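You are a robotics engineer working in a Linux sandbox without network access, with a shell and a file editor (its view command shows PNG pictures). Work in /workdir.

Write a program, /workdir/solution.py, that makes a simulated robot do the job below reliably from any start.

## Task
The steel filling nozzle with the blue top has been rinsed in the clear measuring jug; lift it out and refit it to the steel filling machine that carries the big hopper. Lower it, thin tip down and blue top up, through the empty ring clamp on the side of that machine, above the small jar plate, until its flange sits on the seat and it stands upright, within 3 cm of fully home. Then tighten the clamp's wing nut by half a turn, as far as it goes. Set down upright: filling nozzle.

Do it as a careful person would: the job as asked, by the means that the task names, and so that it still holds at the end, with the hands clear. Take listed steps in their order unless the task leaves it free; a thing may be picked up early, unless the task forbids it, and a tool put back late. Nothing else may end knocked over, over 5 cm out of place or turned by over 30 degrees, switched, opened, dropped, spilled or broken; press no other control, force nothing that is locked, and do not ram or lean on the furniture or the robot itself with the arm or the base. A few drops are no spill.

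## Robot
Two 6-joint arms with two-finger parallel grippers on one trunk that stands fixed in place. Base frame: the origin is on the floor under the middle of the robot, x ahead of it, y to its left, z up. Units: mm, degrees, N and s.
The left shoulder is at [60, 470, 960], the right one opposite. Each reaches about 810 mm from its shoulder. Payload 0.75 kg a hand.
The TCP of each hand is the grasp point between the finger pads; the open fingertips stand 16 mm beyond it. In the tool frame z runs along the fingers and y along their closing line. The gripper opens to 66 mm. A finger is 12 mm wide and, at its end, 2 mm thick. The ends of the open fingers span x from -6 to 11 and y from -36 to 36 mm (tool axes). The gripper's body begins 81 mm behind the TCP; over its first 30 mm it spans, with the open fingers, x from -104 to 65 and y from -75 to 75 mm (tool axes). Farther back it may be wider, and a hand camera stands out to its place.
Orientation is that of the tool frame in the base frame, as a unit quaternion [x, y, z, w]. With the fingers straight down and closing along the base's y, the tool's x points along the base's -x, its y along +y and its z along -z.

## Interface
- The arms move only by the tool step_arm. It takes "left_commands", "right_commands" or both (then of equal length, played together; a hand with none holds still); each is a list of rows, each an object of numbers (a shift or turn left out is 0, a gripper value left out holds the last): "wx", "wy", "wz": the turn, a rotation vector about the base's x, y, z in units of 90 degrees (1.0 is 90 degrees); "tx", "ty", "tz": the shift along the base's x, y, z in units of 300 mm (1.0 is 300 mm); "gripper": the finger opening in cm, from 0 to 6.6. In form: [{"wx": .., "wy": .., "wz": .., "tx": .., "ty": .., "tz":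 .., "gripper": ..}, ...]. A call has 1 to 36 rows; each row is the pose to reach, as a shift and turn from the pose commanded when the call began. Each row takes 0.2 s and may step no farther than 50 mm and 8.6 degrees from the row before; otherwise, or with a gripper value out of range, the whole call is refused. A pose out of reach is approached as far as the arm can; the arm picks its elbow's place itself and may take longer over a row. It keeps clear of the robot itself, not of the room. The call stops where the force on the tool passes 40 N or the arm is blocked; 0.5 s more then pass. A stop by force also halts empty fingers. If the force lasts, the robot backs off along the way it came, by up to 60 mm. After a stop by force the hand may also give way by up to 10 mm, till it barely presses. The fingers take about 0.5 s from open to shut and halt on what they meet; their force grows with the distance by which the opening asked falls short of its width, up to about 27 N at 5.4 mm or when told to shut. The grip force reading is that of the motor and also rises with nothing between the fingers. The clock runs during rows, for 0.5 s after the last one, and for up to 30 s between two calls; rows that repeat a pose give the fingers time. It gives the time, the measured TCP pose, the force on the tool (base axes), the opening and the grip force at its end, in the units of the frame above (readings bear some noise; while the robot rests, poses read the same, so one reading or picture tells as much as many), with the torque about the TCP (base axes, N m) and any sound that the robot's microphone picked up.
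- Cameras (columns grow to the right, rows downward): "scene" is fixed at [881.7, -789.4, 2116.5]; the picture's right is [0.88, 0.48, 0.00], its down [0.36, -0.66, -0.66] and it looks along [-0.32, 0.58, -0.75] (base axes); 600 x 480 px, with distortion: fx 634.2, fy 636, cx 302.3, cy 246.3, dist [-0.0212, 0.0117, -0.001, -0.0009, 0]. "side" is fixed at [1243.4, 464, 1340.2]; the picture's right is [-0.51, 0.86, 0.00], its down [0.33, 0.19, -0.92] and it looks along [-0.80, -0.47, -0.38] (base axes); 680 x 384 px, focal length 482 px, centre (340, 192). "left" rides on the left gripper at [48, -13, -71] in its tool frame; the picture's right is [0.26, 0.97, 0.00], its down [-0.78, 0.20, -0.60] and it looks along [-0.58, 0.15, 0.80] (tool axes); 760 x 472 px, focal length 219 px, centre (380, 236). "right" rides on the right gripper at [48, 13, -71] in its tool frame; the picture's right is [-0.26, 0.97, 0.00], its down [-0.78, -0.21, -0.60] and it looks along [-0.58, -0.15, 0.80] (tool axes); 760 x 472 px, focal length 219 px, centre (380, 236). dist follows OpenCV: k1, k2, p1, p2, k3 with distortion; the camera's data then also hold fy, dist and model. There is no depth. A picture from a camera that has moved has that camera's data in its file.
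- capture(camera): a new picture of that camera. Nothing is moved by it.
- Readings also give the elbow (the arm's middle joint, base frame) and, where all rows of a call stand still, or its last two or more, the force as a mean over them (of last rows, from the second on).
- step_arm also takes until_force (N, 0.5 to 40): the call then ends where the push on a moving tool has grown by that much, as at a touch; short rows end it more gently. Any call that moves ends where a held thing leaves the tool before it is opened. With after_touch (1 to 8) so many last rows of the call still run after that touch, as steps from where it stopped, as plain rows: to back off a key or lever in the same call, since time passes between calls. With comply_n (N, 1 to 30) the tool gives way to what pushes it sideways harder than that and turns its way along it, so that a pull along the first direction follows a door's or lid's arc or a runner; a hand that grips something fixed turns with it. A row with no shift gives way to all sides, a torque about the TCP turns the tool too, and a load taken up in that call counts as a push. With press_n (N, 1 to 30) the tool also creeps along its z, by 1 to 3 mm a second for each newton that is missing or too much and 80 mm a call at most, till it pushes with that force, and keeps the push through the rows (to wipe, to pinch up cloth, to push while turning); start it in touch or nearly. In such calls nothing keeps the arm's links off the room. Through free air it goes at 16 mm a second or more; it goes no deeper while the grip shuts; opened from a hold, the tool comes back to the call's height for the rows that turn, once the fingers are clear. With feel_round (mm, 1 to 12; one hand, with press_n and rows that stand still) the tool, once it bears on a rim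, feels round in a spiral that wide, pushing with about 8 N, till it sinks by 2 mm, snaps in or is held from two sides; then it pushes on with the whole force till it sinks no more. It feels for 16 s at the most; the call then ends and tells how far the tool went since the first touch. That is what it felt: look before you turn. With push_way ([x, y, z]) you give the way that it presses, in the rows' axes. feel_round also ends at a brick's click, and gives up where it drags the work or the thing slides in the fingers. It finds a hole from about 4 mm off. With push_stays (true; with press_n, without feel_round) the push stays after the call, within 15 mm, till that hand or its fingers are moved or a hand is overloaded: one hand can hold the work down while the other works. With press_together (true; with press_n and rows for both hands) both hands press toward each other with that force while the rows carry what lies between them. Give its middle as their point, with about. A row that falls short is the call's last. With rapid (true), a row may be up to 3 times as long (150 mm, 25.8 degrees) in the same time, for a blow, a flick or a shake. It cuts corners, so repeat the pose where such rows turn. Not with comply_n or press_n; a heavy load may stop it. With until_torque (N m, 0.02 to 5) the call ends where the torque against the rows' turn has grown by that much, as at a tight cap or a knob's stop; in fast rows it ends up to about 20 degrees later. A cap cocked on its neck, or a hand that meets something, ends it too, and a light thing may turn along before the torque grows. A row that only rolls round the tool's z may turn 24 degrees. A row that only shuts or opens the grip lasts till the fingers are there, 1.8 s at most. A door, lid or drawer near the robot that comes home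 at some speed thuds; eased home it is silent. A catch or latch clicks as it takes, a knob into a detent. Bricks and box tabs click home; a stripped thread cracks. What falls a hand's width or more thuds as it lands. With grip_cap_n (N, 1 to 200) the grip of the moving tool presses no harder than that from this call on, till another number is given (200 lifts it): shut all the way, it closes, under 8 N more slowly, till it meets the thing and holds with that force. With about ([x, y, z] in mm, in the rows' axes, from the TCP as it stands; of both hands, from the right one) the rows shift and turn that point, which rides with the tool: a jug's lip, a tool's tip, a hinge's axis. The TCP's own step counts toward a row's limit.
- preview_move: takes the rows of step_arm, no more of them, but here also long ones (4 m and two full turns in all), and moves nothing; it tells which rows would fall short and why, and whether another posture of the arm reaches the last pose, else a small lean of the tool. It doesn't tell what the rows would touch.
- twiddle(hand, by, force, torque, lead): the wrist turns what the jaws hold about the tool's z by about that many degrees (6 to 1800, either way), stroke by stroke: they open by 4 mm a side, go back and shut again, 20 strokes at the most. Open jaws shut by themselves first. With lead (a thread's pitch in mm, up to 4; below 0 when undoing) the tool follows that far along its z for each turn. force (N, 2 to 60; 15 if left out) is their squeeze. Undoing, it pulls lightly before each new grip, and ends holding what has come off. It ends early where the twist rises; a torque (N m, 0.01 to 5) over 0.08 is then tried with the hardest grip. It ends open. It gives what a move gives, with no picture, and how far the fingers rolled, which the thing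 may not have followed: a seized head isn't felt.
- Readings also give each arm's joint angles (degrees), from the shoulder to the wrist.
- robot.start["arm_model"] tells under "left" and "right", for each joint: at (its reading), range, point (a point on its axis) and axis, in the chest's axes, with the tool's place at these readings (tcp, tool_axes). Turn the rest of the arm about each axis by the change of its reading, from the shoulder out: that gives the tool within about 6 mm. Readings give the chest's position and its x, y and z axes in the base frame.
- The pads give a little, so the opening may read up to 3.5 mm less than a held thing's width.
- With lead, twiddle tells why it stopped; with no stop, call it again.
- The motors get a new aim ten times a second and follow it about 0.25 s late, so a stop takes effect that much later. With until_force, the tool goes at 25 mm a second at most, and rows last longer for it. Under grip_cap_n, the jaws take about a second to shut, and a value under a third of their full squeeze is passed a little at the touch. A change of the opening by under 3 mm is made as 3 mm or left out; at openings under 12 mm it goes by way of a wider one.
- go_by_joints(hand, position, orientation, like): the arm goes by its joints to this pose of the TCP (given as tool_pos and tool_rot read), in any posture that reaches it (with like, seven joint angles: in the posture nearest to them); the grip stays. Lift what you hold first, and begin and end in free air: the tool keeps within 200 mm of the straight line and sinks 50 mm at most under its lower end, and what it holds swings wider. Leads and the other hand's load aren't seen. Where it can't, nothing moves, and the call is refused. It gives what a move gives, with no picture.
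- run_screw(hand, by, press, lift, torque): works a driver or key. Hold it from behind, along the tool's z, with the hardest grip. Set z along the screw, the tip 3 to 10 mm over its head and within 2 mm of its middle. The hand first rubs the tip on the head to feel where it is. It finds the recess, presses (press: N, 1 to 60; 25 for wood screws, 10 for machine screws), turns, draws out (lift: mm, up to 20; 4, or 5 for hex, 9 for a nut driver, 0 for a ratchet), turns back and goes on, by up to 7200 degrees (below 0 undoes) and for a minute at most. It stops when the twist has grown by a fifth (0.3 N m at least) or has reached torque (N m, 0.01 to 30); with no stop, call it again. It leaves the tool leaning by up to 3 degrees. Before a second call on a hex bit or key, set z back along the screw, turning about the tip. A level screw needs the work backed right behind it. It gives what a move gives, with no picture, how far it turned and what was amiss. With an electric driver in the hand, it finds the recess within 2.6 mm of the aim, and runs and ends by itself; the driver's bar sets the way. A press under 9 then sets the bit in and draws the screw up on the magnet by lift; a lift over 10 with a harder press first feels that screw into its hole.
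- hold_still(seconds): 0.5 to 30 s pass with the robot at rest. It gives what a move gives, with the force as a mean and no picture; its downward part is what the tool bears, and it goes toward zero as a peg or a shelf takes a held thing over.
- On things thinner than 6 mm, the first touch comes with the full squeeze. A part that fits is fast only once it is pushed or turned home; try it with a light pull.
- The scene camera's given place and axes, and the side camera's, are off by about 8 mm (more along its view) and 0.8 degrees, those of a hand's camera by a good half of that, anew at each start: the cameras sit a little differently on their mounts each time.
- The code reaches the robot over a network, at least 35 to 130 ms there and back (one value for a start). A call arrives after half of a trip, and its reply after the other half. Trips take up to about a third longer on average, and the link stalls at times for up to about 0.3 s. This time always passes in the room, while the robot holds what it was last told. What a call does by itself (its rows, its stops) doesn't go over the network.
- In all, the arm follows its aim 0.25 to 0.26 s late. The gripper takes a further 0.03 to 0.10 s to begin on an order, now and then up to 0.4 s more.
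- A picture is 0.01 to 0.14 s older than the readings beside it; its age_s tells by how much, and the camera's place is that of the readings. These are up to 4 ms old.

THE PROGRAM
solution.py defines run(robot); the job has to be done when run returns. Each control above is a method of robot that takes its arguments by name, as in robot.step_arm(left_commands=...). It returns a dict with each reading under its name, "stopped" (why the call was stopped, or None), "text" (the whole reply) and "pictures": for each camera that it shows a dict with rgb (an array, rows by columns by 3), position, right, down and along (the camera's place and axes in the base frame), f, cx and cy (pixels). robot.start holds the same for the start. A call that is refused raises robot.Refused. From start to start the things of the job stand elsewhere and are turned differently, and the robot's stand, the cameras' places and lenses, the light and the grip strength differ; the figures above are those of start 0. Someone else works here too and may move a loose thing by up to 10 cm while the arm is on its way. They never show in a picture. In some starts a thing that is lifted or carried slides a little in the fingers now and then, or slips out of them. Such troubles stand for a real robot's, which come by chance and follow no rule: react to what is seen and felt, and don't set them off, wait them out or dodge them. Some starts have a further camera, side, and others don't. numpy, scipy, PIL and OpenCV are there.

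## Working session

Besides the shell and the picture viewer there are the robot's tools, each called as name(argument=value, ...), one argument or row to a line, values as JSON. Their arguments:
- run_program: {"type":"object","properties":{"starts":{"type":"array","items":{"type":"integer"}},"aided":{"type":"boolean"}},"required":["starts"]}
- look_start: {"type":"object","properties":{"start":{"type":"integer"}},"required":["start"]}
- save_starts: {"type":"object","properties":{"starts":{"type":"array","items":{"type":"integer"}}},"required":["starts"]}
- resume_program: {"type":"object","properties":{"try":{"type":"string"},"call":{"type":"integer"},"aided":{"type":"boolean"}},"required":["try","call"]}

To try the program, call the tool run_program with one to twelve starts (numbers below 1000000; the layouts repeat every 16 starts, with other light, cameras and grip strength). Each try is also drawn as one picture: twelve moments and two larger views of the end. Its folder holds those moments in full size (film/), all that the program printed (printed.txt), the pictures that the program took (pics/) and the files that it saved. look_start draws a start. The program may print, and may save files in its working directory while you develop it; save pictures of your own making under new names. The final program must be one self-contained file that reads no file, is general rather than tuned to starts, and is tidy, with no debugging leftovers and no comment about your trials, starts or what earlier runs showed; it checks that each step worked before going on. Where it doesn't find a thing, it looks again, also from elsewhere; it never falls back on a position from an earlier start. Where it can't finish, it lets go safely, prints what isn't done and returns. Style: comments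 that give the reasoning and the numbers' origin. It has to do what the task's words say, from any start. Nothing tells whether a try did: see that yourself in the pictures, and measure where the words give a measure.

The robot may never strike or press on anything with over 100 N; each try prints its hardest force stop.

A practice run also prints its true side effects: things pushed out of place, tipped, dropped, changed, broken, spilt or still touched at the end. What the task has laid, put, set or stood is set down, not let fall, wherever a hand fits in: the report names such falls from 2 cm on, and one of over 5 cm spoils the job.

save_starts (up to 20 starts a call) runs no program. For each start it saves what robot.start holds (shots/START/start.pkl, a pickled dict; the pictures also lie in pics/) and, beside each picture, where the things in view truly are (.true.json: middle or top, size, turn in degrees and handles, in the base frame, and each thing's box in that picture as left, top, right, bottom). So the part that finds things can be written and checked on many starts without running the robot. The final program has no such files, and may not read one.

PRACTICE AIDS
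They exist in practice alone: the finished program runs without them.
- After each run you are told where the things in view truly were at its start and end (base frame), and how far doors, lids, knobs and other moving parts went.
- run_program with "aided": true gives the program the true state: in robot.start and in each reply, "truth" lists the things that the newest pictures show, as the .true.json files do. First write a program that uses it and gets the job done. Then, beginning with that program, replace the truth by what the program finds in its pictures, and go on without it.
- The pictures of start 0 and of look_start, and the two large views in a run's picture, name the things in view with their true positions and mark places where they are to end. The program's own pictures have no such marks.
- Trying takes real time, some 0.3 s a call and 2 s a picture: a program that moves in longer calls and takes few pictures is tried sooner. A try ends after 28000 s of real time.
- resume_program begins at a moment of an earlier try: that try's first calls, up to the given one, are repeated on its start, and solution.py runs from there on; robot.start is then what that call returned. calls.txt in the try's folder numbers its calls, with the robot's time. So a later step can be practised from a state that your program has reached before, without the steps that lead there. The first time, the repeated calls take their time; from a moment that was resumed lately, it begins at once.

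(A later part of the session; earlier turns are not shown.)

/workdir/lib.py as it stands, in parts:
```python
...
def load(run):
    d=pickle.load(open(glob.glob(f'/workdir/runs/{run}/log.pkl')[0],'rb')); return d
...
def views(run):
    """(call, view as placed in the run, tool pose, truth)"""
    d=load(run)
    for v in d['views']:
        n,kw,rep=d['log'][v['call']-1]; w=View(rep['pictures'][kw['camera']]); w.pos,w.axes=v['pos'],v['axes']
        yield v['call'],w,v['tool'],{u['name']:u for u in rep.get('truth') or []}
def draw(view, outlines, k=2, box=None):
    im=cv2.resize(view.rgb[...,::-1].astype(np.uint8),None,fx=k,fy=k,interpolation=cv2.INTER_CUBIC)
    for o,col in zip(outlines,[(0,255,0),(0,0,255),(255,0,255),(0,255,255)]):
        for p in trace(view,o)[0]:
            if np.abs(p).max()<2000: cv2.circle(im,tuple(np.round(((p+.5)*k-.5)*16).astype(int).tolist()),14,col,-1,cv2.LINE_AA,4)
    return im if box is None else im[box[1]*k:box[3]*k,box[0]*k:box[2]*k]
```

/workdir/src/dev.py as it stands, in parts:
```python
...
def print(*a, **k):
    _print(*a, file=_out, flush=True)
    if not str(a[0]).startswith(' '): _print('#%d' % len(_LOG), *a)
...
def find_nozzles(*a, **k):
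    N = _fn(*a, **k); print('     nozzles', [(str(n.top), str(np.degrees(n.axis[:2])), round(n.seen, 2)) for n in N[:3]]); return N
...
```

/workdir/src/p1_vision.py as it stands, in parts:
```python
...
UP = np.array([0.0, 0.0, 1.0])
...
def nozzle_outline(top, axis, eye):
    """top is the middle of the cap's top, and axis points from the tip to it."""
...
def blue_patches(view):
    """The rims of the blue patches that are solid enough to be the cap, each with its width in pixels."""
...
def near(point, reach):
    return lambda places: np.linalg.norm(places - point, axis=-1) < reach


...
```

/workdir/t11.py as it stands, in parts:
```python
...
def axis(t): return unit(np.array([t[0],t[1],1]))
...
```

run_program(
  starts=[1,3,4,5,6,7,13,14],
  aided=true,
)

```text
start 1: the program ran to its end; ended at 102 s after 69 calls; force stops 0; side effects: none; picture: runs/015_start1/film.png
truly, at the start (base frame, mm): wide filling nozzle middle [469.0, -30.0, 968.0], turned -90.0 degrees; nozzle holder top [700.0, 170.0, 918.0], turned -90.0 degrees; clamp wing nut middle [674.0, 122.0, 1023.0], turned to 180.0 degrees (shut 0.0, open 180.0); lotion jug middle [469.0, -45.0, 920.0], turned -90.0 degrees; jar cap middle [595.0, -425.0, 886.0], turned -50.0 degrees; nozzle clamp middle [683.0, 160.0, 1024.0], turned to 0.0 degrees (shut 0.0, open 40.0); fill button middle [625.0, 330.0, 951.0], slid to -0.0 (shut 0.0, open 3.0); filled cream jar middle [595.0, -425.0, 868.0], turned -50.0 degrees; jar cap middle [605.0, -340.0, 886.0], turned -90.0 degrees; rear clamp half middle [717.0, 160.0, 1024.0], turned to 0.0 degrees (shut 0.0, open 40.0); jar puck middle [630.0, -575.0, 892.0], turned -87.0 degrees; filled cream jar middle [605.0, -340.0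, 868.0], turned -90.0 degrees
truly, at the end (base frame, mm): wide filling nozzle middle [699.0, 170.0, 1044.0], turned -101.0 degrees; nozzle holder top [700.0, 170.0, 918.0], turned -90.0 degrees; clamp wing nut middle [674.0, 122.0, 1023.0], turned to -0.0 degrees (shut 0.0, open 180.0); nozzle clamp middle [683.0, 160.0, 1024.0], turned to 0.1 degrees (shut 0.0, open 40.0); rear clamp half middle [717.0, 160.0, 1024.0], turned to 0.1 degrees (shut 0.0, open 40.0); fill button middle [625.0, 330.0, 951.0], slid to -0.0 (shut 0.0, open 3.0); lotion jug middle [469.0, -45.0, 920.0], turned -90.0 degrees; purge cup middle [800.0, 60.0, 876.0], turned -90.0 degrees; hopper lid middle [800.0, 325.0, 1282.0], turned -90.0 degrees; open cream jar middle [595.0, -140.0, 868.0], turned -40.0 degrees; dose dial middle [625.0, 460.0, 955.0], turned to 120.0 degrees (shut 0.0, open 120.0); jar cap middle [595.0, -425.0, 886.0], turned -50.0 degrees; seals drawer middle [452.0, -20.0, 738.0], slid to 0.0 (shut 0.0, open 340.0); fine filling nozzle middle [955.0, 260.0, 974.0], turned -90.0 degrees; filled cream jar middle [595.0, -425.0, 868.0], turned -50.0 degrees; open cream jar middle [610.0, -225.0, 868.0], turned -15.0 degrees
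truly, parts that move: clamp wing nut turns from 0 (shut) to 180 (open) degrees: 180 at the start, -0 to 180 on the way, -0 at the end; nozzle clamp turns from 0 (shut) to 40 (open) degrees: 0 at the start, 0 to 0.1 on the way, 0.1 at the end; fill button slides from 0 (shut) to 3 (open) mm: -0 at the start, -0 to -0 on the way, -0 at the end; rear clamp half turns from 0 (shut) to 40 (open) degrees: 0 at the start, 0 to 0.1 on the way, 0.1 at the end; dose dial turns from 0 (shut) to 120 (open) degrees: 120 at the start, 120 to 120 on the way, 120 at the end; filler piston slides from 0 (shut) to 40 (open) mm: -0 at the start, -0 to -0 on the way, -0 at the end; seals drawer slides from 0 (shut) to 340 (open) mm: 0 at the start, 0 to 0 on the way, 0 at the end; filler power switch turns from 0 (shut) to 90 (open) degrees: 90 at the start, 90 to 90 on the way, 90 at the end
#58 stroke from #45 (170, False)
#67 stroke from #58 (180, np.True_)
#69 Done.
#69 calls 69 real 182 s

start 3: the program ran to its end; ended at 92 s after 60 calls; force stops 0; side effects: none; picture: runs/015_start3/film.png
truly, at the start (base frame, mm): wide filling nozzle middle [314.0, -80.0, 968.0], turned -90.0 degrees; nozzle holder top [650.0, 120.0, 918.0], turned -90.0 degrees; clamp wing nut middle [624.0, 72.0, 1023.0], turned to 180.0 degrees (shut 0.0, open 180.0); jar cap middle [545.0, -475.0, 886.0], turned -50.0 degrees; fill button middle [575.0, 280.0, 951.0], slid to -0.0 (shut 0.0, open 3.0); nozzle clamp middle [633.0, 110.0, 1024.0], turned to 0.0 degrees (shut 0.0, open 40.0); jar cap middle [555.0, -390.0, 886.0], turned -90.0 degrees; lotion jug middle [314.0, -95.0, 920.0], turned -90.0 degrees; filled cream jar middle [545.0, -475.0, 868.0], turned -50.0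 degrees; filled cream jar middle [555.0, -390.0, 868.0], turned -90.0 degrees; rear clamp half middle [667.0, 110.0, 1024.0], turned to 0.0 degrees (shut 0.0, open 40.0); dose dial middle [575.0, 410.0, 955.0], turned to 120.0 degrees (shut 0.0, open 120.0); jar puck middle [580.0, -625.0, 892.0], turned -87.0 degrees; open cream jar middle [560.0, -275.0, 868.0], turned -15.0 degrees
truly, at the end (base frame, mm): wide filling nozzle middle [649.0, 120.0, 1044.0], turned -94.0 degrees; nozzle holder top [650.0, 120.0, 918.0], turned -90.0 degrees; clamp wing nut middle [624.0, 72.0, 1023.0], turned to -0.0 degrees (shut 0.0, open 180.0); nozzle clamp middle [633.0, 110.0, 1024.0], turned to -0.0 degrees (shut 0.0, open 40.0); rear clamp half middle [667.0, 110.0, 1024.0], turned to -0.0 degrees (shut 0.0, open 40.0); fill button middle [575.0, 280.0, 951.0], slid to -0.0 (shut 0.0, open 3.0); lotion jug middle [314.0, -95.0, 920.0], turned -90.0 degrees; purge cup middle [750.0, 10.0, 876.0], turned -90.0 degrees; hopper lid middle [750.0, 275.0, 1282.0], turned -90.0 degrees; open cream jar middle [545.0, -190.0, 868.0], turned -40.0 degrees; jar cap middle [545.0, -475.0, 886.0], turned -50.0 degrees; dose dial middle [575.0, 410.0, 955.0], turned to 120.0 degrees (shut 0.0, open 120.0); jar cap middle [555.0, -390.0, 886.0], turned -90.0 degrees; filled cream jar middle [545.0, -475.0, 868.0], turned -50.0 degrees; filled cream jar middle [555.0, -390.0, 868.0], turned -90.0 degrees; fine filling nozzle middle [905.0, 210.0, 974.0], turned -90.0 degrees
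truly, parts that move: clamp wing nut turns from 0 (shut) to 180 (open) degrees: 180 at the start, -0 to 180 on the way, -0 at the end; fill button slides from 0 (shut) to 3 (open) mm: -0 at the start, -0 to -0 on the way, -0 at the end; nozzle clamp turns from 0 (shut) to 40 (open) degrees: 0 at the start, 0 to 0 on the way, -0 at the end; rear clamp half turns from 0 (shut) to 40 (open) degrees: 0 at the start, 0 to 0 on the way, -0 at the end; dose dial turns from 0 (shut) to 120 (open) degrees: 120 at the start, 120 to 120 on the way, 120 at the end; filler piston slides from 0 (shut) to 40 (open) mm: -0 at the start, -0 to -0 on the way, -0 at the end; seals drawer slides from 0 (shut) to 340 (open) mm: 0 at the start, 0 to 0 on the way, 0 at the end
#58 stroke from #46 (180, np.True_)
#60 Done.
#60 calls 60 real 171 s

start 4: the program ran to its end; ended at 93 s after 66 calls; force stops 0; side effects: clamp nut is still touched; picture: runs/015_start4/film.png
truly, at the start (base frame, mm): wide filling nozzle middle [375.0, -198.0, 968.0], turned -90.0 degrees; nozzle holder top [650.0, -80.0, 918.0], turned -90.0 degrees; clamp wing nut middle [624.0, -128.0, 1023.0], turned to 180.0 degrees (shut 0.0, open 180.0); lotion jug middle [375.0, -213.0, 920.0], turned -90.0 degrees; filler power switch middle [575.0, 340.0, 955.0], turned to 90.0 degrees (shut 0.0, open 90.0); nozzle clamp middle [633.0, -90.0, 1024.0], turned to 0.0 degrees (shut 0.0, open 40.0); rear clamp half middle [667.0, -90.0, 1024.0], turned to 0.0 degrees (shut 0.0, open 40.0); dose dial middle [575.0, 210.0, 955.0], turned to 120.0 degrees (shut 0.0, open 120.0); fill button middle [575.0, 80.0, 951.0], slid to -0.0 (shut 0.0, open 3.0); open cream jar middle [545.0, -390.0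, 868.0], turned -40.0 degrees; seals drawer middle [402.0, -270.0, 738.0], slid to 0.0 (shut 0.0, open 340.0)
truly, at the end (base frame, mm): wide filling nozzle middle [649.0, -79.0, 1044.0], turned -66.0 degrees; nozzle holder top [650.0, -80.0, 918.0], turned -90.0 degrees; clamp wing nut middle [624.0, -128.0, 1023.0], turned to 60.4 degrees (shut 0.0, open 180.0); nozzle clamp middle [633.0, -90.0, 1024.0], turned to -0.0 degrees (shut 0.0, open 40.0); rear clamp half middle [667.0, -90.0, 1024.0], turned to -0.0 degrees (shut 0.0, open 40.0); purge cup middle [750.0, -190.0, 876.0], turned -90.0 degrees; fill button middle [575.0, 80.0, 951.0], slid to -0.0 (shut 0.0, open 3.0); lotion jug middle [375.0, -213.0, 920.0], turned -90.0 degrees; open cream jar middle [545.0, -390.0, 868.0], turned -40.0 degrees; fine filling nozzle middle [905.0, 10.0, 974.0], turned -90.0 degrees; dose dial middle [575.0, 210.0, 955.0], turned to 120.0 degrees (shut 0.0, open 120.0); hopper lid middle [750.0, 75.0, 1282.0], turned -90.0 degrees; torn gasket middle [910.0, -160.0, 850.0], turned -90.0 degrees; filler power switch middle [575.0, 340.0, 955.0], turned to 90.0 degrees (shut 0.0, open 90.0); packing tray middle [750.0, -465.0, 863.0], turned 0.0 degrees; filler piston middle [750.0, 268.0, 988.0], slid to -0.0 (shut 0.0, open 40.0)
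truly, parts that move: clamp wing nut turns from 0 (shut) to 180 (open) degrees: 180 at the start, 60.4 to 180 on the way, 60.4 at the end; filler power switch turns from 0 (shut) to 90 (open) degrees: 90 at the start, 90 to 90 on the way, 90 at the end; nozzle clamp turns from 0 (shut) to 40 (open) degrees: 0 at the start, 0 to 0 on the way, -0 at the end; rear clamp half turns from 0 (shut) to 40 (open) degrees: 0 at the start, 0 to 0 on the way, -0 at the end; dose dial turns from 0 (shut) to 120 (open) degrees: 120 at the start, 120 to 120 on the way, 120 at the end; fill button slides from 0 (shut) to 3 (open) mm: -0 at the start, -0 to -0 on the way, -0 at the end; seals drawer slides from 0 (shut) to 340 (open) mm: 0 at the start, 0 to 0 on the way, 0 at the end; filler piston slides from 0 (shut) to 40 (open) mm: -0 at the start, -0 to -0 on the way, -0 at the end
#15 slid [-40.5   0.1  -4.4] 1.2 deg tip [ 378.8 -193.8  850.7]
#18 stand_up from #15 lean 0.7
#66 Not finished: a pose is out of the arm's reach
#66 calls 66 real 191 s

start 5: the program ran to its end; ended at 99 s after 67 calls; force stops 0; side effects: none; picture: runs/015_start5/film.png
truly, at the start (base frame, mm): wide filling nozzle middle [375.0, -84.0, 968.0], turned -90.0 degrees; nozzle holder top [650.0, 220.0, 918.0], turned -90.0 degrees; clamp wing nut middle [624.0, 172.0, 1023.0], turned to 180.0 degrees (shut 0.0, open 180.0); nozzle clamp middle [633.0, 210.0, 1024.0], turned to 0.0 degrees (shut 0.0, open 40.0); lotion jug middle [375.0, -99.0, 920.0], turned -90.0 degrees; jar cap middle [545.0, -375.0, 886.0], turned -50.0 degrees; rear clamp half middle [667.0, 210.0, 1024.0], turned to 0.0 degrees (shut 0.0, open 40.0); fill button middle [575.0, 380.0, 951.0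], slid to -0.0 (shut 0.0, open 3.0); filled cream jar middle [545.0, -375.0, 868.0], turned -50.0 degrees; jar puck middle [580.0, -525.0, 892.0], turned -87.0 degrees; jar cap middle [555.0, -290.0, 886.0], turned -90.0 degrees; filled cream jar middle [555.0, -290.0, 868.0], turned -90.0 degrees; packing drawer middle [402.0, -530.0, 738.0], slid to 0.0 (shut 0.0, open 340.0)
truly, at the end (base frame, mm): wide filling nozzle middle [651.0, 219.0, 1044.0], turned -87.0 degrees; nozzle holder top [650.0, 220.0, 918.0], turned -90.0 degrees; clamp wing nut middle [624.0, 172.0, 1023.0], turned to -0.0 degrees (shut 0.0, open 180.0); nozzle clamp middle [633.0, 210.0, 1024.0], turned to -0.0 degrees (shut 0.0, open 40.0); rear clamp half middle [667.0, 210.0, 1024.0], turned to -0.0 degrees (shut 0.0, open 40.0); fill button middle [575.0, 380.0, 951.0], slid to -0.0 (shut 0.0, open 3.0); purge cup middle [750.0, 110.0, 876.0], turned -90.0 degrees; hopper lid middle [750.0, 375.0, 1282.0], turned -90.0 degrees; open cream jar middle [545.0, -90.0, 868.0], turned -40.0 degrees; lotion jug middle [375.0, -99.0, 920.0], turned -90.0 degrees; dose dial middle [575.0, 510.0, 955.0], turned to 120.0 degrees (shut 0.0, open 120.0); jar cap middle [545.0, -375.0, 886.0], turned -50.0 degrees; filled cream jar middle [545.0, -375.0, 868.0], turned -50.0 degrees; jar puck middle [580.0, -525.0, 892.0], turned -87.0 degrees; jar cap middle [555.0, -290.0, 886.0], turned -90.0 degrees; fine filling nozzle middle [905.0, 310.0, 974.0], turned -90.0 degrees
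truly, parts that move: clamp wing nut turns from 0 (shut) to 180 (open) degrees: 180 at the start, -0 to 180 on the way, -0 at the end; nozzle clamp turns from 0 (shut) to 40 (open) degrees: 0 at the start, 0 to 1.7 on the way, -0 at the end; rear clamp half turns from 0 (shut) to 40 (open) degrees: 0 at the start, 0 to 1.7 on the way, -0 at the end; fill button slides from 0 (shut) to 3 (open) mm: -0 at the start, -0 to -0 on the way, -0 at the end; packing drawer slides from 0 (shut) to 340 (open) mm: 0 at the start, 0 to 0 on the way, 0 at the end; dose dial turns from 0 (shut) to 120 (open) degrees: 120 at the start, 120 to 120 on the way, 120 at the end; filler piston slides from 0 (shut) to 40 (open) mm: -0 at the start, -0 to -0 on the way, -0 at the end
#12 slid [1.8 2.3 1.6] 1.1 deg tip [374.4 -83.2 853.5]
#33 nozzle not seen
#33 the nozzle slipped out of the fingers
#37 nozzle not seen
#39 nozzle moved [  1.1   1.5 -97.9] lean 0
#45 slid [2.3 1.5 1.3] 1.5 deg tip [648.  221.9 931. ]
#47 slid [-0.2 -0.  -3.7] 1.4 deg tip [648.5 219.6 941.9]
#49 nozzle not seen
#49 the nozzle slipped out of the fingers
#53 nozzle moved [  3.2   0.7 -32.2] lean 0
#65 stroke from #53 (180, np.True_)
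#67 Done.
#67 calls 67 real 168 s

start 6: the program ran to its end; ended at 91 s after 61 calls; force stops 0; side effects: none; picture: runs/015_start6/film.png
truly, at the start (base frame, mm): wide filling nozzle middle [298.0, 20.0, 968.0], turned -90.0 degrees; nozzle holder top [650.0, 220.0, 918.0], turned -90.0 degrees; clamp wing nut middle [624.0, 172.0, 1023.0], turned to 180.0 degrees (shut 0.0, open 180.0); fill button middle [575.0, 380.0, 951.0], slid to -0.0 (shut 0.0, open 3.0); nozzle clamp middle [633.0, 210.0, 1024.0], turned to 0.0 degrees (shut 0.0, open 40.0); lotion jug middle [298.0, 5.0, 920.0], turned -90.0 degrees; jar cap middle [545.0, -375.0, 886.0], turned -50.0 degrees; rear clamp half middle [667.0, 210.0, 1024.0], turned to 0.0 degrees (shut 0.0, open 40.0); filled cream jar middle [545.0, -375.0, 868.0], turned -50.0 degrees; jar puck middle [580.0, -525.0, 892.0], turned -87.0 degrees; dose dial middle [575.0, 510.0, 955.0], turned to 120.0 degrees (shut 0.0, open 120.0); jar cap middle [555.0, -290.0, 886.0], turned -90.0 degrees; filled cream jar middle [555.0, -290.0, 868.0], turned -90.0 degrees; packing drawer middle [402.0, -530.0, 738.0], slid to 0.0 (shut 0.0, open 340.0)
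truly, at the end (base frame, mm): wide filling nozzle middle [649.0, 221.0, 1044.0], turned -79.0 degrees; nozzle holder top [650.0, 220.0, 918.0], turned -90.0 degrees; clamp wing nut middle [624.0, 172.0, 1023.0], turned to -0.0 degrees (shut 0.0, open 180.0); nozzle clamp middle [633.0, 210.0, 1024.0], turned to -0.0 degrees (shut 0.0, open 40.0); rear clamp half middle [667.0, 210.0, 1024.0], turned to -0.0 degrees (shut 0.0, open 40.0); purge cup middle [750.0, 110.0, 876.0], turned -90.0 degrees; lotion jug middle [298.0, 5.0, 920.0], turned -90.0 degrees; hopper lid middle [750.0, 375.0, 1282.0], turned -90.0 degrees; open cream jar middle [545.0, -90.0, 868.0], turned -40.0 degrees; dose dial middle [575.0, 510.0, 955.0], turned to 120.0 degrees (shut 0.0, open 120.0); jar cap middle [545.0, -375.0, 886.0], turned -50.0 degrees; filled cream jar middle [545.0, -375.0, 868.0], turned -50.0 degrees; jar puck middle [580.0, -525.0, 892.0], turned -87.0 degrees; seals drawer middle [402.0, 30.0, 738.0], slid to 0.0 (shut 0.0, open 340.0); jar cap middle [555.0, -290.0, 886.0], turned -90.0 degrees; fine filling nozzle middle [905.0, 310.0, 974.0], turned -90.0 degrees
truly, parts that move: clamp wing nut turns from 0 (shut) to 180 (open) degrees: 180 at the start, -0 to 180 on the way, -0 at the end; fill button slides from 0 (shut) to 3 (open) mm: -0 at the start, -0 to -0 on the way, -0 at the end; nozzle clamp turns from 0 (shut) to 40 (open) degrees: 0 at the start, 0 to 0.5 on the way, -0 at the end; rear clamp half turns from 0 (shut) to 40 (open) degrees: 0 at the start, 0 to 0.5 on the way, -0 at the end; dose dial turns from 0 (shut) to 120 (open) degrees: 120 at the start, 120 to 120 on the way, 120 at the end; packing drawer slides from 0 (shut) to 340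 (open) mm: 0 at the start, 0 to 0 on the way, 0 at the end; seals drawer slides from 0 (shut) to 340 (open) mm: 0 at the start, 0 to 0 on the way, 0 at the end; filler piston slides from 0 (shut) to 40 (open) mm: -0 at the start, -0 to -0 on the way, -0 at the end
#5 nozzle moved [ 20.4  26.1 -23.3] lean 1
#59 stroke from #45 (180, np.True_)
#61 Done.
#61 calls 61 real 167 s

start 7: the program ran to its end; ended at 81 s after 60 calls; force stops 1, the hardest at 40 N; side effects: nozzle wide is still touched; picture: runs/015_start7/film.png
truly, at the start (base frame, mm): wide filling nozzle middle [475.0, -47.0, 968.0], turned -90.0 degrees; nozzle holder top [750.0, 320.0, 918.0], turned -90.0 degrees; clamp wing nut middle [724.0, 272.0, 1023.0], turned to 180.0 degrees (shut 0.0, open 180.0); lotion jug middle [475.0, -62.0, 920.0], turned -90.0 degrees
truly, at the end (base frame, mm): wide filling nozzle middle [701.0, 328.0, 1239.0], turned -76.0 degrees; nozzle holder top [750.0, 320.0, 918.0], turned -90.0 degrees; clamp wing nut middle [724.0, 272.0, 1023.0], turned to 180.0 degrees (shut 0.0, open 180.0); hopper lid middle [850.0, 475.0, 1282.0], turned -90.0 degrees; nozzle clamp middle [733.0, 310.0, 1024.0], turned to 0.0 degrees (shut 0.0, open 40.0); rear clamp half middle [767.0, 310.0, 1024.0], turned to 0.0 degrees (shut 0.0, open 40.0); fill button middle [675.0, 480.0, 951.0], slid to -0.0 (shut 0.0, open 3.0)
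truly, parts that move: clamp wing nut turns from 0 (shut) to 180 (open) degrees: 180 at the start, 180 to 180 on the way, 180 at the end; nozzle clamp turns from 0 (shut) to 40 (open) degrees: 0 at the start, 0 to 0 on the way, 0 at the end; rear clamp half turns from 0 (shut) to 40 (open) degrees: 0 at the start, 0 to 0 on the way, 0 at the end; fill button slides from 0 (shut) to 3 (open) mm: -0 at the start, -0 to -0 on the way, -0 at the end; dose dial turns from 0 (shut) to 120 (open) degrees: 120 at the start, 120 to 120 on the way, 120 at the end; seals drawer slides from 0 (shut) to 340 (open) mm: 0 at the start, 0 to 0 on the way, 0 at the end
#19 slid [-3.7 -0.2 -3.8] 1.4 deg tip [475.5 -43.7 941.7]
#25 slid [-11.7   0.1   0.1] 0.2 deg tip [ 694.1  328.3 1048.6]
#37 lower_to from #35 CAUGHT [-0.8 -2.2 -9.4]
#57 slid [-5.1 -0.   1.3] 5.1 deg tip [ 694.1  337.6 1241.9]
#60 lower_to from #57 CAUGHT [-40.5   3.9  98.6]
#60 Not finished: a pose is out of the arm's reach
#60 calls 60 real 155 s

start 13: the program ran to its end; ended at 108 s after 73 calls; force stops 0; side effects: none; picture: runs/015_start13/film.png
truly, at the start (base frame, mm): wide filling nozzle middle [375.0, 4.0, 968.0], turned -90.0 degrees; nozzle holder top [650.0, 120.0, 918.0], turned -90.0 degrees; clamp wing nut middle [624.0, 72.0, 1023.0], turned to 180.0 degrees (shut 0.0, open 180.0); lotion jug middle [375.0, -11.0, 920.0], turned -90.0 degrees; fill button middle [575.0, 280.0, 951.0], slid to -0.0 (shut 0.0, open 3.0); nozzle clamp middle [633.0, 110.0, 1024.0], turned to 0.0 degrees (shut 0.0, open 40.0); rear clamp half middle [667.0, 110.0, 1024.0], turned to 0.0 degrees (shut 0.0, open 40.0); dose dial middle [575.0, 410.0, 955.0], turned to 120.0 degrees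 (shut 0.0, open 120.0); open cream jar middle [545.0, -190.0, 868.0], turned -40.0 degrees; seals drawer middle [402.0, -70.0, 738.0], slid to 0.0 (shut 0.0, open 340.0)
truly, at the end (base frame, mm): wide filling nozzle middle [649.0, 119.0, 1044.0], turned -100.0 degrees; nozzle holder top [650.0, 120.0, 918.0], turned -90.0 degrees; clamp wing nut middle [624.0, 72.0, 1023.0], turned to -0.0 degrees (shut 0.0, open 180.0); nozzle clamp middle [633.0, 110.0, 1024.0], turned to -0.0 degrees (shut 0.0, open 40.0); rear clamp half middle [667.0, 110.0, 1024.0], turned to -0.0 degrees (shut 0.0, open 40.0); lotion jug middle [375.0, -11.0, 920.0], turned -90.0 degrees; fill button middle [575.0, 280.0, 951.0], slid to -0.0 (shut 0.0, open 3.0); purge cup middle [750.0, 10.0, 876.0], turned -90.0 degrees; hopper lid middle [750.0, 275.0, 1282.0], turned -90.0 degrees; open cream jar middle [545.0, -190.0, 868.0], turned -40.0 degrees; jar cap middle [545.0, -475.0, 886.0], turned -50.0 degrees; dose dial middle [575.0, 410.0, 955.0], turned to 120.0 degrees (shut 0.0, open 120.0); jar cap middle [555.0, -390.0, 886.0], turned -90.0 degrees; filled cream jar middle [545.0, -475.0, 868.0], turned -50.0 degrees; filled cream jar middle [555.0, -390.0, 868.0], turned -90.0 degrees; fine filling nozzle middle [905.0, 210.0, 974.0], turned -90.0 degrees
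truly, parts that move: clamp wing nut turns from 0 (shut) to 180 (open) degrees: 180 at the start, -0 to 180 on the way, -0 at the end; fill button slides from 0 (shut) to 3 (open) mm: -0 at the start, -0 to -0 on the way, -0 at the end; nozzle clamp turns from 0 (shut) to 40 (open) degrees: 0 at the start, 0 to 0.1 on the way, -0 at the end; rear clamp half turns from 0 (shut) to 40 (open) degrees: 0 at the start, 0 to 0.1 on the way, -0 at the end; dose dial turns from 0 (shut) to 120 (open) degrees: 120 at the start, 120 to 120 on the way, 120 at the end; seals drawer slides from 0 (shut) to 340 (open) mm: 0 at the start, 0 to 0 on the way, 0 at the end; packing drawer slides from 0 (shut) to 340 (open) mm: 0 at the start, 0 to 0 on the way, 0 at the end; filler piston slides from 0 (shut) to 40 (open) mm: -0 at the start, -0 to -0 on the way, -0 at the end
#62 stroke from #48 (170, False)
#71 stroke from #62 (180, np.True_)
#73 Done.
#73 calls 73 real 176 s

start 14: the program ran to its end; ended at 85 s after 62 calls; force stops 0; side effects: clamp nut is still touched; picture: runs/015_start14/film.png
truly, at the start (base frame, mm): wide filling nozzle middle [375.0, -622.0, 968.0], turned -90.0 degrees; nozzle holder top [650.0, -480.0, 918.0], turned -90.0 degrees; clamp wing nut middle [624.0, -528.0, 1023.0], turned to 180.0 degrees (shut 0.0, open 180.0); lotion jug middle [375.0, -637.0, 920.0], turned -90.0 degrees; nozzle clamp middle [633.0, -490.0, 1024.0], turned to 0.0 degrees (shut 0.0, open 40.0); fill button middle [575.0, -320.0, 951.0], slid to -0.0 (shut 0.0, open 3.0); rear clamp half middle [667.0, -490.0, 1024.0], turned to 0.0 degrees (shut 0.0, open 40.0); dose dial middle [575.0, -190.0, 955.0], turned to 120.0 degrees (shut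 0.0, open 120.0)
truly, at the end (base frame, mm): wide filling nozzle middle [651.0, -481.0, 1044.0], turned -81.0 degrees; nozzle holder top [650.0, -480.0, 918.0], turned -90.0 degrees; clamp wing nut middle [624.0, -528.0, 1023.0], turned to 120.0 degrees (shut 0.0, open 180.0); nozzle clamp middle [633.0, -490.0, 1024.0], turned to -0.0 degrees (shut 0.0, open 40.0); rear clamp half middle [667.0, -490.0, 1024.0], turned to -0.0 degrees (shut 0.0, open 40.0); purge cup middle [750.0, -590.0, 876.0], turned -90.0 degrees; fill button middle [575.0, -320.0, 951.0], slid to -0.0 (shut 0.0, open 3.0); lotion jug middle [375.0, -637.0, 920.0], turned -90.0 degrees; open cream jar middle [545.0, -790.0, 868.0], turned -40.0 degrees; fine filling nozzle middle [905.0, -390.0, 974.0], turned -90.0 degrees; dose dial middle [575.0, -190.0, 955.0], turned to 120.0 degrees (shut 0.0, open 120.0); hopper lid middle [750.0, -325.0, 1282.0], turned -90.0 degrees; open cream jar middle [560.0, -875.0, 868.0], turned -15.0 degrees; packing tray middle [750.0, -865.0, 863.0], turned 0.0 degrees; piston filler cord middle [916.0, -286.0, 874.0]; filler piston middle [750.0, -132.0, 988.0], slid to -0.0 (shut 0.0, open 40.0)
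truly, parts that move: clamp wing nut turns from 0 (shut) to 180 (open) degrees: 180 at the start, 120 to 180 on the way, 120 at the end; nozzle clamp turns from 0 (shut) to 40 (open) degrees: 0 at the start, 0 to 0.2 on the way, -0 at the end; fill button slides from 0 (shut) to 3 (open) mm: -0 at the start, -0 to -0 on the way, -0 at the end; rear clamp half turns from 0 (shut) to 40 (open) degrees: 0 at the start, 0 to 0.2 on the way, -0 at the end; dose dial turns from 0 (shut) to 120 (open) degrees: 120 at the start, 120 to 120 on the way, 120 at the end; filler piston slides from 0 (shut) to 40 (open) mm: -0 at the start, -0 to -0 on the way, -0 at the end
#14 slid [-17.8  -0.2  -1.9] 0.5 deg tip [ 371.9 -625.9  852.1]
#17 stand_up from #14 lean 0.6
#38 slid [-4.2 -0.1 -2.6] 0.7 deg tip [ 646.5 -480.  1055.9]
#62 Not finished: a pose is out of the arm's reach
#62 calls 62 real 164 s
```

```bash
cd /workdir && echo; tail -12 runs/015_start14/dev.txt | cut -c1-200; echo; sed -n '/#22 /,/#47 /p' runs/015_start7/dev.txt | cut -c1-190 | grep -v look | sed 's/\[(.clamp.*//'
```

```text
      truth [651.0, -481.0, 1044.0] tilt 0 [928.0, 1160.0] [('clamp ', 180.0), ('nozzle', 0.2), ('lotion', [375.0, -637.0, 920.0])]
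  #55 look derr [ 0.  -0.  -0.  -0.  -0.1  0.  -0.   0.   0. ]
     nozzles [('[ 649.6 -482.2 1159.7]', '[0.9 0.3]', 0.83)]
  #56 swing right [-13.2 -10.8 126.9 -37.1 -22.1 123.1] [ 526.9 -533.8 1092.9] F[14 -4 -4] w66.0/0
  #57 fingers (40,) [ 526.3 -532.8 1092.3] F[13 -2  0] w40.0/0
  #58 t77 go [ 557.2 -531.9 1031. ] err [ 0.2 -0.8  0.3] [ 0.1 -0.2 -0. ] dq [-0.1  0.1 -0.  -0.1 -0.3  0.1] ++-+-- F[-12   2   2] w40.0/0
  #59 t78 go [ 579.9 -531.9 1027.8] err [ 0.1 -0.1 -0.2] [-0.1  0.2 -0.1] dq [ 0.  -0.  -0.   0.1  0.3 -0.2] ++-++- F[-14   1   1] w40.0/0
  #60 t80 go [ 600.7 -531.9 1024.9] err [-0.1 -0.4 -0.8] [-0.1  0.1 -0.1] dq [-0.   0.   0.   0.1  0.1 -0.2] ++-++- F[-14   2   0] w40.0/0
  #61 fingers (0,) [ 601.2 -532.4 1023.8] F[-15   0   0] w6.8/29
  #62 t85 go [ 602.7 -531.9 1024.6] err [-1.1  0.8 -2.7] [-0.   0.6  0.1] dq [ 0.  -0.   0.2 -0.4  0.4  0.3] ++-+-+ F[-27   4   4] w6.0/30
Not finished: a pose is out of the arm's reach
calls 62 real 164 s

  #22 t31 go [ 458.7  -35.6 1221.2] err [-0.5  0.8 -0.2] [-0.   0.3  0.2] dq [ 0.1 -0.1  0.   0.3 -0.3 -0.1] +--+-- F[  2  -2 -11] w23.2/33
      truth [444.0, -41.0, 1143.0] tilt 0 [1026.0, 1259.0] 
     nozzles [('[ 453.4  -34.4 1259.2]', '[0.2 0.1]', 0.71)]
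  #24 t37 go [ 697.7  327.7 1255.8] err [ 1.   1.  -1.3] [ 0.4 -0.   0.3] dq [-0.   0.2 -0.  -0.9 -0.2  0.6] -+-++- F[-15   6  -4] w23.2/33
      truth [688.0, 322.0, 1167.0] tilt 0 [1051.0, 1283.0] 
     nozzles [('[ 693.2  327.7 1280.6]', '[-0.2 -0.1]', 0.65)]
slid [-11.7   0.1   0.1] 0.2 deg tip [ 694.1  328.3 1048.6]
  #26 t41 go [ 757.8  325.7 1263.5] err [-0.7  0.9  2.3] [ 0.3 -0.2 -0.2] dq [-0.1 -0.3  0.1  0.5  0.2 -0.7] -+-+-- F[-4  1 -1] w23.2/33
      truth [745.0, 319.0, 1177.0] tilt 0 [1061.0, 1293.0] 
     nozzles [('[ 751.5  325.8 1291.1]', '[-0.2 -0.2]', 0.67)]
     ring [ 756.7  327.1 1023.2] vs guess [2.4 1.1 0.7] 0.74
  #28 t42 go [ 760.2  326.6 1247.2] err [ 0.8 -0.5 -4.1] [ 0.3  1.4 -0.1] dq [ 0.   0.7 -1.5  2.6 -1.9 -2.8] --+-++ F[-24  12 -13] w23.2/33 STOP stopped in row 3 (left hand): the force on th
      truth [746.0, 319.0, 1155.0] tilt 1 [1038.0, 1272.0] 
     nozzles [('[ 756.7  325.  1268.3]', '[ 1.5 -0.4]', 0.67)]
     ring [ 756.4  326.5 1024.2] vs guess [-0.4 -0.6  1. ] 0.68
  #30 t44 go [ 759.7  326.  1234.2] err [-4.   1.8 17.3] [-0.6 -1.   0.1] dq [-0.  -0.1 -2.5  2.3 -1.3 -2.2] --+-++ F[ 31 -14   2] w23.2/33
  #31 t45 go [ 759.7  326.  1234.2] err [-1.8  1.5  7.4] [-0.1 -0.7  0.3] dq [-0.  -0.2 -0.6 -0.4 -0.3  0.2] -++-++ F[ 6 -3  2] w23.2/32
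  #32 t47 go [ 759.7  326.  1234.2] err [-0.9 -0.2  0.7] [ 0.5 -0.1 -0.2] dq [-0.  -0.4  0.6 -0.   0.3 -0.5] -++++- F[ 7 -4  3] w23.2/34
  #33 t48 go [ 759.7  326.  1234.2] err [-2.   2.1  9.1] [-0.2 -0.6  0.5] dq [ 0.  -0.1 -1.3 -0.  -0.9 -0.2] -+-+-+ F[-21  10 -10] w23.2/33
  #34 t49 go [ 759.7  326.  1234.2] err [-1.3  0.7  3.6] [-0.2 -0.3  0.1] dq [-0.  -0.3 -0.  -0.1 -0.1  0.2] -+++++ F[-4  1 -2] w23.2/33
      truth [747.0, 319.0, 1151.0] tilt 1 [1035.0, 1267.0] 
     nozzles [('[ 753.1  327.  1264. ]', '[-0.4  0.3]', 0.66)]
     ring [ 755.4  327.3 1023.1] vs guess [-1.   0.8 -1.1] 0.62
  #36 t52 go [ 758.8  326.8 1208.1] err [-3.4  0.6 11.4] [-0.5 -1.1 -0.1] dq [-0.  -0.8 -0.1 -0.5  0.2  0.7] --+-++ F[ 25 -11  -4] w23.2/33
      truth [746.0, 319.0, 1133.0] tilt 1 [1016.0, 1250.0] 
     nozzles [('[ 749.7  327.4 1245.7]', '[-1.2  0.6]', 0.66)]
lower_to from #35 CAUGHT [-0.8 -2.2 -9.4]
  #38 t55 go [ 759.2  327.6 1264.1] err [-4.2  0.2 15. ] [-0.3 -1.8  0. ] dq [ 0.1  0.6 -3.   0.2 -0.6 -0.4] -+-+-- F[-1  0  1] w23.2/32
  #39 t56 go [ 759.2  327.6 1264.1] err [-4.1  1.  12.6] [-0.4 -0.9  0.1] dq [ 0.   0.9 -3.9  1.1 -1.8 -1.2] --+-++ F[18 -9 -1] w23.2/33
  #40 t58 go [ 759.2  327.6 1264.1] err [-8.7  2.6 24.6] [-0.6 -1.9 -0. ] dq [-0.   0.9 -5.7  2.  -2.5 -2.3] --+-++ F[11 -7 -2] w23.2/33
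  #41 t59 go [ 759.2  327.6 1264.1] err [-28.2   8.8  68. ] [-1.3 -5.9 -0.1] dq [-0.2 -1.7 -7.1  2.5 -2.4 -2.9] -++-++ F[-6  5 -3] w23.2/33
  #42 t60 go [ 759.2  327.6 1264.1] err [-20.1   7.1  52.2] [-1.3 -4.4 -0.3] dq [-0.3  0.5 -9.2  3.8 -3.5 -4. ] ++-+-- F[12 -8 -3] w23.2/33
      truth [734.0, 323.0, 1235.0] tilt 5 [1116.0, 1353.0] 
     nozzles [('[ 729.5  335.2 1345.6]', '[-4.5  1.2]', 0.67)]
     ring [ 752.2  329.5 1022.9] vs guess [-3.2  2.2 -0.2] 0.69
  #44 t61 go [ 755.7  329.9 1247. ] err [-35.9   8.9 107.1] [-2.2 -8.1 -0.4] dq [ -0.1   2.4 -21.4  11.1  -9.1 -12.2] +++-++ F[ 0  2 -8] w23.2/33
  #45 t62 go [ 755.7  329.9 1247. ] err [-51.1  11.1 132.7] [ -2.4 -10.2  -0.8] dq [ -0.    0.8 -22.6  12.3  -9.6 -13.6] +++-++ F[-4  4 -5] w23.2/32
  #46 t62 go [ 755.7  329.9 1247. ] err [-55.4  12.8 139.2] [ -2.7 -10.5  -0.7] dq [ -0.    1.2 -24.7  12.8 -10.8 -14.2] +++-++ F[-2  4 -5] w23.2/33
  #47 t63 go [ 755.7  329.9 1247. ] err [-45.3   8.8 121.7] [-2.5 -8.8 -1.1] dq [ -0.1   2.6 -24.7  13.8 -11.1 -14.8] +++-++ F[10 -7 -6] w23.2/33
```

```bash
cd /workdir && sed -n '/#28 /,/#54 /p' runs/015_start5/dev.txt | cut -c1-190 | grep -v look | sed 's/\[(.clamp.*//'
```

```text
     nozzles [('[ 646.   218.3 1288.5]', '[ 0.  -0.6]', 0.7)]
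     ring [ 648.   222.9 1025.2] vs guess [1.4 2.4 1.5] 0.69
  #29 t42 go [ 647.6  223.7 1233.3] err [ 0.4 -0.6 -1.3] [-0.4  0.4  0.4] dq [ 0.2  0.3 -0.5  1.  -0.6 -0.5] --+-++ F[ 24 -16   3] w23.7/33
      truth [648.0, 217.0, 1156.0] tilt 0 [1039.0, 1272.0] 
     nozzles [('[ 647.4  220.7 1274.1]', '[0.3 0.5]', 0.73)]
     ring [ 648.4  222.9 1025.5] vs guess [0.4 0.1 0.2] 0.71
  #31 t44 go [ 648.   223.8 1219.5] err [ 0.4 -0.3 -1.9] [-0.5  0.3  0.3] dq [ 0.1  0.2 -0.2  0.6 -0.4 -0. ] --+-++ F[ 22 -16   1] w23.7/33
  #32 t45 go [ 648.   223.9 1219.5] err [-0.1  1.  -2.1] [-0.1  0.1 -0.2] dq [-0.2 -0.2  0.6 -0.4  0.3  0.6] --+-++ F[ 12 -10  -4] w23.7/33
      truth [648.0, 219.0, 1140.0] tilt 0 [1024.0, 1256.0] 
     nozzles [('[ 641.4  223.  1259.6]', '[-2.3  1. ]', 0.44)]
     nozzles [('[ 641.4  223.  1259.6]', '[-2.3  1. ]', 0.43)]
nozzle not seen
the nozzle slipped out of the fingers
  #34 fingers (36,) [ 644.5  226.2 1226.4] F[ 9 -6 -3] w35.7/0
  #35 fingers (66,) [ 644.6  226.7 1227.4] F[ 8 -6 -2] w65.7/0
  #36 t50 go [ 554.6  227.4 1227.9] err [0.2 1.1 1.9] [-0.3  0.1  0.2] dq [-0.  -0.  -0.4  0.6 -0.1 -0.5] +-+--+ F[ 15 -10   4] w65.7/0
      truth [650.0, 219.0, 1044.0] tilt 0 [928.0, 1160.0] 
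     nozzles []
     nozzles []
nozzle not seen
  #38 t53 go [ 570.   243.  1388.5] err [ 0.6 -1.4 -2.4] [ 0.1  0.4 -0.2] dq [ 0.   0.1  0.   0.6 -0.2 -0.5] -+-+-- F[-16  10 -19] w65.7/0
      truth [650.0, 219.0, 1044.0] tilt 0 [928.0, 1160.0] 
     nozzles []
     nozzles [('[ 648.   222.5 1160.4]', '[ 0.2 -0.1]', 0.82), ('[ 736.6  384.1 1331.9]', '[ -4.6 -13.8]', 0.18)]
nozzle moved [  1.1   1.5 -97.9] lean 0
  #40 t59 go [ 587.9  222.6 1118.7] err [-0.2 -0.4 -2.7] [-0.2  0.4 -0.5] dq [-0.1 -0.1  0.3 -0.2  0.6  0.6] +++--+ F[ 3 -1  6] w65.7/0
      truth [650.0, 219.0, 1044.0] tilt 0 [928.0, 1160.0] 
     nozzles [('[ 649.   221.3 1162. ]', '[0.4 0. ]', 0.78)]
  #42 t61 go [ 648.7  221.3 1120. ] err [-0.6 -0.5 -2.1] [-0.1  0.4 -0.1] dq [ 0.1 -0.   0.2  0.2  0.1  0. ] -+-++- F[-18  10  -2] w65.7/0
      truth [650.0, 219.0, 1044.0] tilt 0 [928.0, 1160.0] 
     nozzles [('[ 648.5  221.1 1162.3]', '[0.1 0. ]', 0.71)]
  #44 fingers (0,) [ 649.1  221.9 1117.6] F[-14   9   0] w27.0/33
      truth [650.0, 218.0, 1045.0] tilt 1 [928.0, 1162.0] 
     nozzles [('[ 648.3  216.4 1162.9]', '[ 0.1 -1.3]', 0.74)]
slid [2.3 1.5 1.3] 1.5 deg tip [648.  221.9 931. ]
  #46 t65 go [ 647.4  222.  1130.2] err [ 1.6  1.3 -1.9] [0.2 0.6 0.3] dq [-0.1  0.2 -0.4  1.3  0.2 -1.3] ---++- F[  0   0 -14] w24.9/33
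      truth [649.0, 219.0, 1055.0] tilt 1 [939.0, 1172.0] 
     nozzles [('[ 645.   219.6 1173.9]', '[-0.9  0. ]', 0.69)]
slid [-0.2 -0.  -3.7] 1.4 deg tip [648.5 219.6 941.9]
  #48 t67 go [ 649.9  222.1 1150.4] err [ 0.2  1.5 -1.8] [0.  0.  0.3] dq [-0.1  0.   0.3 -0.2 -0.3  0.3] ---++- F[  2  -2 -13] w24.9/33
      truth [649.0, 219.0, 1075.0] tilt 0 [959.0, 1192.0] 
     nozzles [('[ 639.8  223.1 1195.2]', '[-3.3  1.2]', 0.41)]
     nozzles [('[ 637.4  224.  1197.1]', '[-10.    3.7]', 0.32)]
nozzle not seen
the nozzle slipped out of the fingers
  #50 fingers (36,) [ 647.5  224.6 1162.2] F[ 1  1 -8] w36.0/0
  #51 fingers (66,) [ 646.9  224.5 1163.2] F[ 1  2 -8] w66.0/0
  #52 t72 go [ 556.9  224.6 1165.2] err [1.1 0.1 0.2] [-0.6 -0.   0.1] dq [-0.1  0.2 -0.3  0.1 -0.1  0.5] +-++-+ F[ 16 -11   2] w66.0/0
      truth [651.0, 219.0, 1044.0] tilt 0 [928.0, 1160.0] 
     nozzles [('[ 650.1  221.2 1161.6]', '[0.3 0.2]', 0.83)]
nozzle moved [  3.2   0.7 -32.2] lean 0
  #54 swing left [ 47.9  11.4  99.4  81.8 -47.8  20.8] [ 525.9  174.8 1105.5] F[ 2 -1  4] w66.0/0
```

```bash
cd /workdir && cat > t32.py <<'E'
from lib import *
T=[]
run=sys.argv[1]; calls=[int(a) for a in sys.argv[2:]]
for c,v,tool,t in views(run):
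    if c in calls:
        N=find_nozzles(v,near(tool[0],150),UP,35); print(c,[(n.top,np.degrees(n.axis[:2]),n.seen) for n in N])
        im=draw(v,[nozzle_outline(n.top,n.axis,v.pos) for n in N[:1]],2)
        for rim,w in blue_patches(v): cv2.polylines(im,[rim*2],True,(0,255,255))
        T.append(im[2*60:2*440,2*240:2*540])
cv2.imwrite('v/a.png',np.hstack(T))
E
python3 t32.py 015_start5 33 49
```

```text
33 [(array([ 641.4,  223. , 1259.6]), array([-2.3,  1. ]), 0.4356344886211094)]
49 [(array([ 639.8,  223.1, 1195.2]), array([-3.3,  1.2]), 0.418541664638769)]
```

View /workdir/v/a.png

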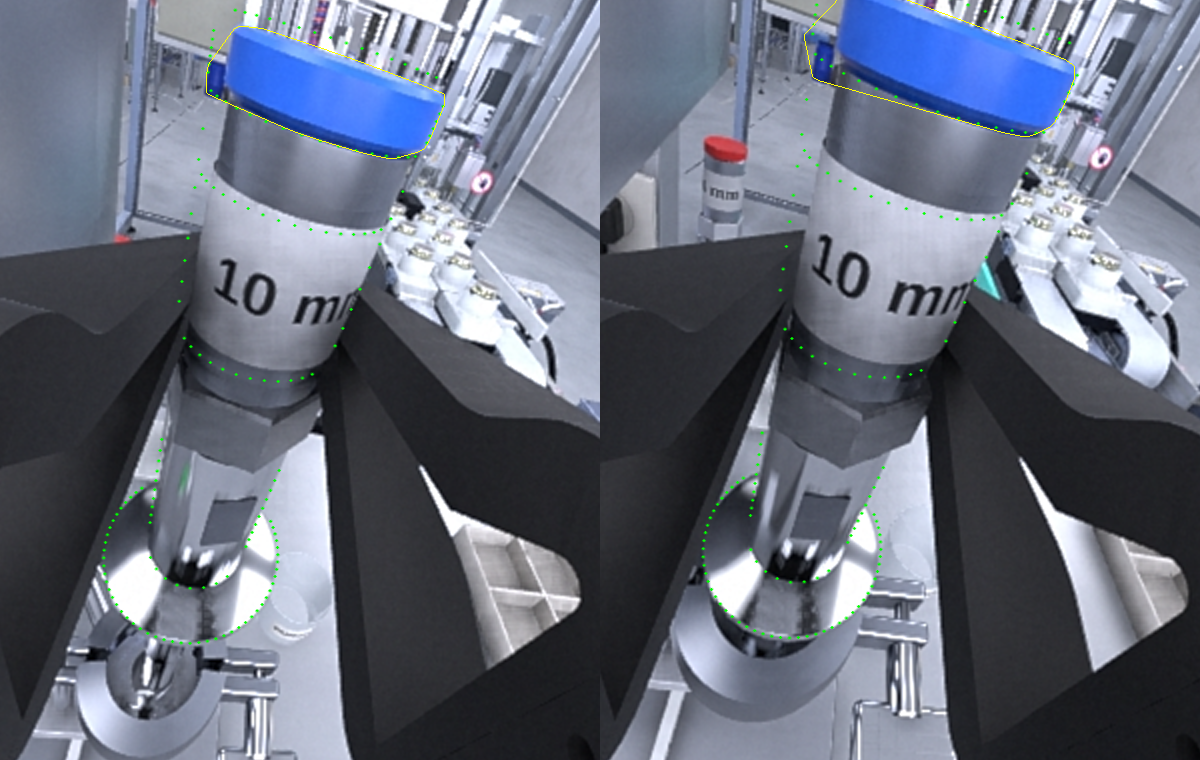

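```bash
cd /workdir && python3 - <<'E'
from lib import *
d=load('015_start7')
for i in (28,30,38,40,41):
    n,kw,r=d['log'][i-1]; print(i,n,[k for k in r if not k.startswith(('left','right'))],r['stopped']); print('   ',[l for l in r['text'].split('\n') if not l.startswith(('right','chest'))][:14])
print(d['log'][27][1])
E
```

```text
28 step_arm ['stopped', 'text', 'clock', 'chest position', 'chest axes', 'stops so far', 'stopped in row 3 (left hand)', 'truth', 'pictures'] stopped in row 3 (left hand): the force on the tool passed its limit at 40 N (the readings are from after the stop); the commanded pose is now the measured one
    ['clock: 42.0', 'left_tool_pos: [761.8, 325.7, 1250.1]', 'left_tool_rot: [0.717, 0.006, 0.695, 0.05]', 'left_wrist_force: [-24.5, 11.7, -13.1]', 'left_ft_torque: [0.01, -0.46, -0.17]', 'left_gripper_width: 23.2', 'left_finger_force: 33.0', 'left_joint angles: [14.7, 39.9, 0.0, 29.8, 152.0, -24.5, 30.6]', 'left_elbow: [290.0, 409.1, 1151.9]', "left joints allow a turn about the tool's z of: [200.0, -140.0]", 'stops so far: 1, the hardest at 40 N', 'stopped in row 3 (left hand): the force on the tool passed its limit at 40 N (the readings are from after the stop); the commanded pose is now the measured one']
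30 step_arm ['stopped', 'text', 'clock', 'chest position', 'chest axes', 'stops so far', 'truth', 'pictures'] None
    ['clock: 43.9', 'left_tool_pos: [756.1, 327.2, 1258.7]', 'left_tool_rot: [0.702, 0.012, 0.71, 0.056]', 'left_wrist_force: [31.4, -13.8, 2.4]', 'left_ft_torque: [-0.08, 0.41, 0.19]', 'left_gripper_width: 23.2', 'left_finger_force: 33.0', 'left_joint angles: [14.7, 37.0, 0.0, 35.2, 145.8, -20.3, 37.8]', 'left_elbow: [280.9, 411.9, 1164.1]', "left joints allow a turn about the tool's z of: [210.0, -130.0]", 'stops so far: 1, the hardest at 40 N']
38 step_arm ['stopped', 'text', 'clock', 'chest position', 'chest axes', 'stops so far', 'truth', 'pictures'] None
    ['clock: 54.7', 'left_tool_pos: [755.2, 326.2, 1286.7]', 'left_tool_rot: [0.696, 0.007, 0.716, 0.053]', 'left_wrist_force: [-1.0, -0.4, 0.7]', 'left_ft_torque: [-0.02, -0.5, -0.1]', 'left_gripper_width: 23.2', 'left_finger_force: 32.4', 'left_joint angles: [14.8, 43.6, 0.0, 17.8, 156.3, -28.8, 25.4]', 'left_elbow: [302.0, 405.9, 1136.0]', "left joints allow a turn about the tool's z of: [200.0, -150.0]", 'stops so far: 1, the hardest at 40 N']
40 step_arm ['stopped', 'text', 'clock', 'chest position', 'chest axes', 'stops so far', 'truth', 'pictures'] None
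    ['clock: 58.1', 'left_tool_pos: [750.6, 328.6, 1296.5]', 'left_tool_rot: [0.695, 0.008, 0.717, 0.055]', 'left_wrist_force: [11.3, -6.9, -2.2]', 'left_ft_torque: [-0.12, 0.49, 0.09]', 'left_gripper_width: 23.2', 'left_finger_force: 32.7', 'left_joint angles: [14.6, 43.8, 0.0, 15.3, 158.4, -30.7, 23.4]', 'left_elbow: [302.0, 407.0, 1134.8]', "left joints allow a turn about the tool's z of: [200.0, -150.0]", 'stops so far: 1, the hardest at 40 N']
41 step_arm ['stopped', 'text', 'clock', 'chest position', 'chest axes', 'stops so far', 'truth', 'pictures'] None
    ['clock: 58.9', 'left_tool_pos: [730.5, 334.8, 1340.0]', 'left_tool_rot: [0.669, 0.01, 0.741, 0.06]', 'left_wrist_force: [-6.0, 5.0, -2.9]', 'left_ft_torque: [0.02, -0.37, -0.1]', 'left_gripper_width: 23.2', 'left_finger_force: 33.0', 'left_joint angles: [14.5, 41.2, 0.0, 13.6, 158.9, -30.7, 22.6]', 'left_elbow: [294.9, 408.8, 1146.0]', 'left hand out of reach, approached as far as the arm can: row 1 (row 1: the arm is stretched; short by 12.0 mm and 1.0 degrees)', "left joints allow a turn about the tool's z of: [200.0, -150.0]", 'stops so far: 1, the hardest at 40 N']
{'left_commands': [{'tx': -0.053830077905521044, 'ty': 0.007095119781522688, 'tz': 0.08881390682514848, 'wx': -0.009717410754131468, 'wy': -0.02626529953817941, 'wz': -0.004497013226725375}, {'tx': -0.046764850957417066, 'ty': 0.008073842307249493, 'tz': 0.06983698458248076, 'wx': -0.010912532867363817, 'wy': -0.025195392626956976, 'wz': -0.0039777651893471}, {'tx': -0.039721865114383186, 'ty': 0.008966243781535847, 'tz': 0.050842953260328914, 'wx': -0.012049603822344082, 'wy': -0.024063948978187442, 'wz': -0.003556629423466723}, {'tx': -0.036532449195890423, 'ty': 0.009320879023062502, 'tz': 0.04220624217644551, 'wx': -0.012539151872790352, 'wy':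 -0.02350316394248962, 'wz': -0.0034332462386875502}, {'tx': -0.036532449195890423, 'ty': 0.009320879023062502, 'tz': 0.04220624217644551, 'wx': -0.012539151872790352, 'wy': -0.02350316394248962, 'wz': -0.0034332462386875502}]}
```

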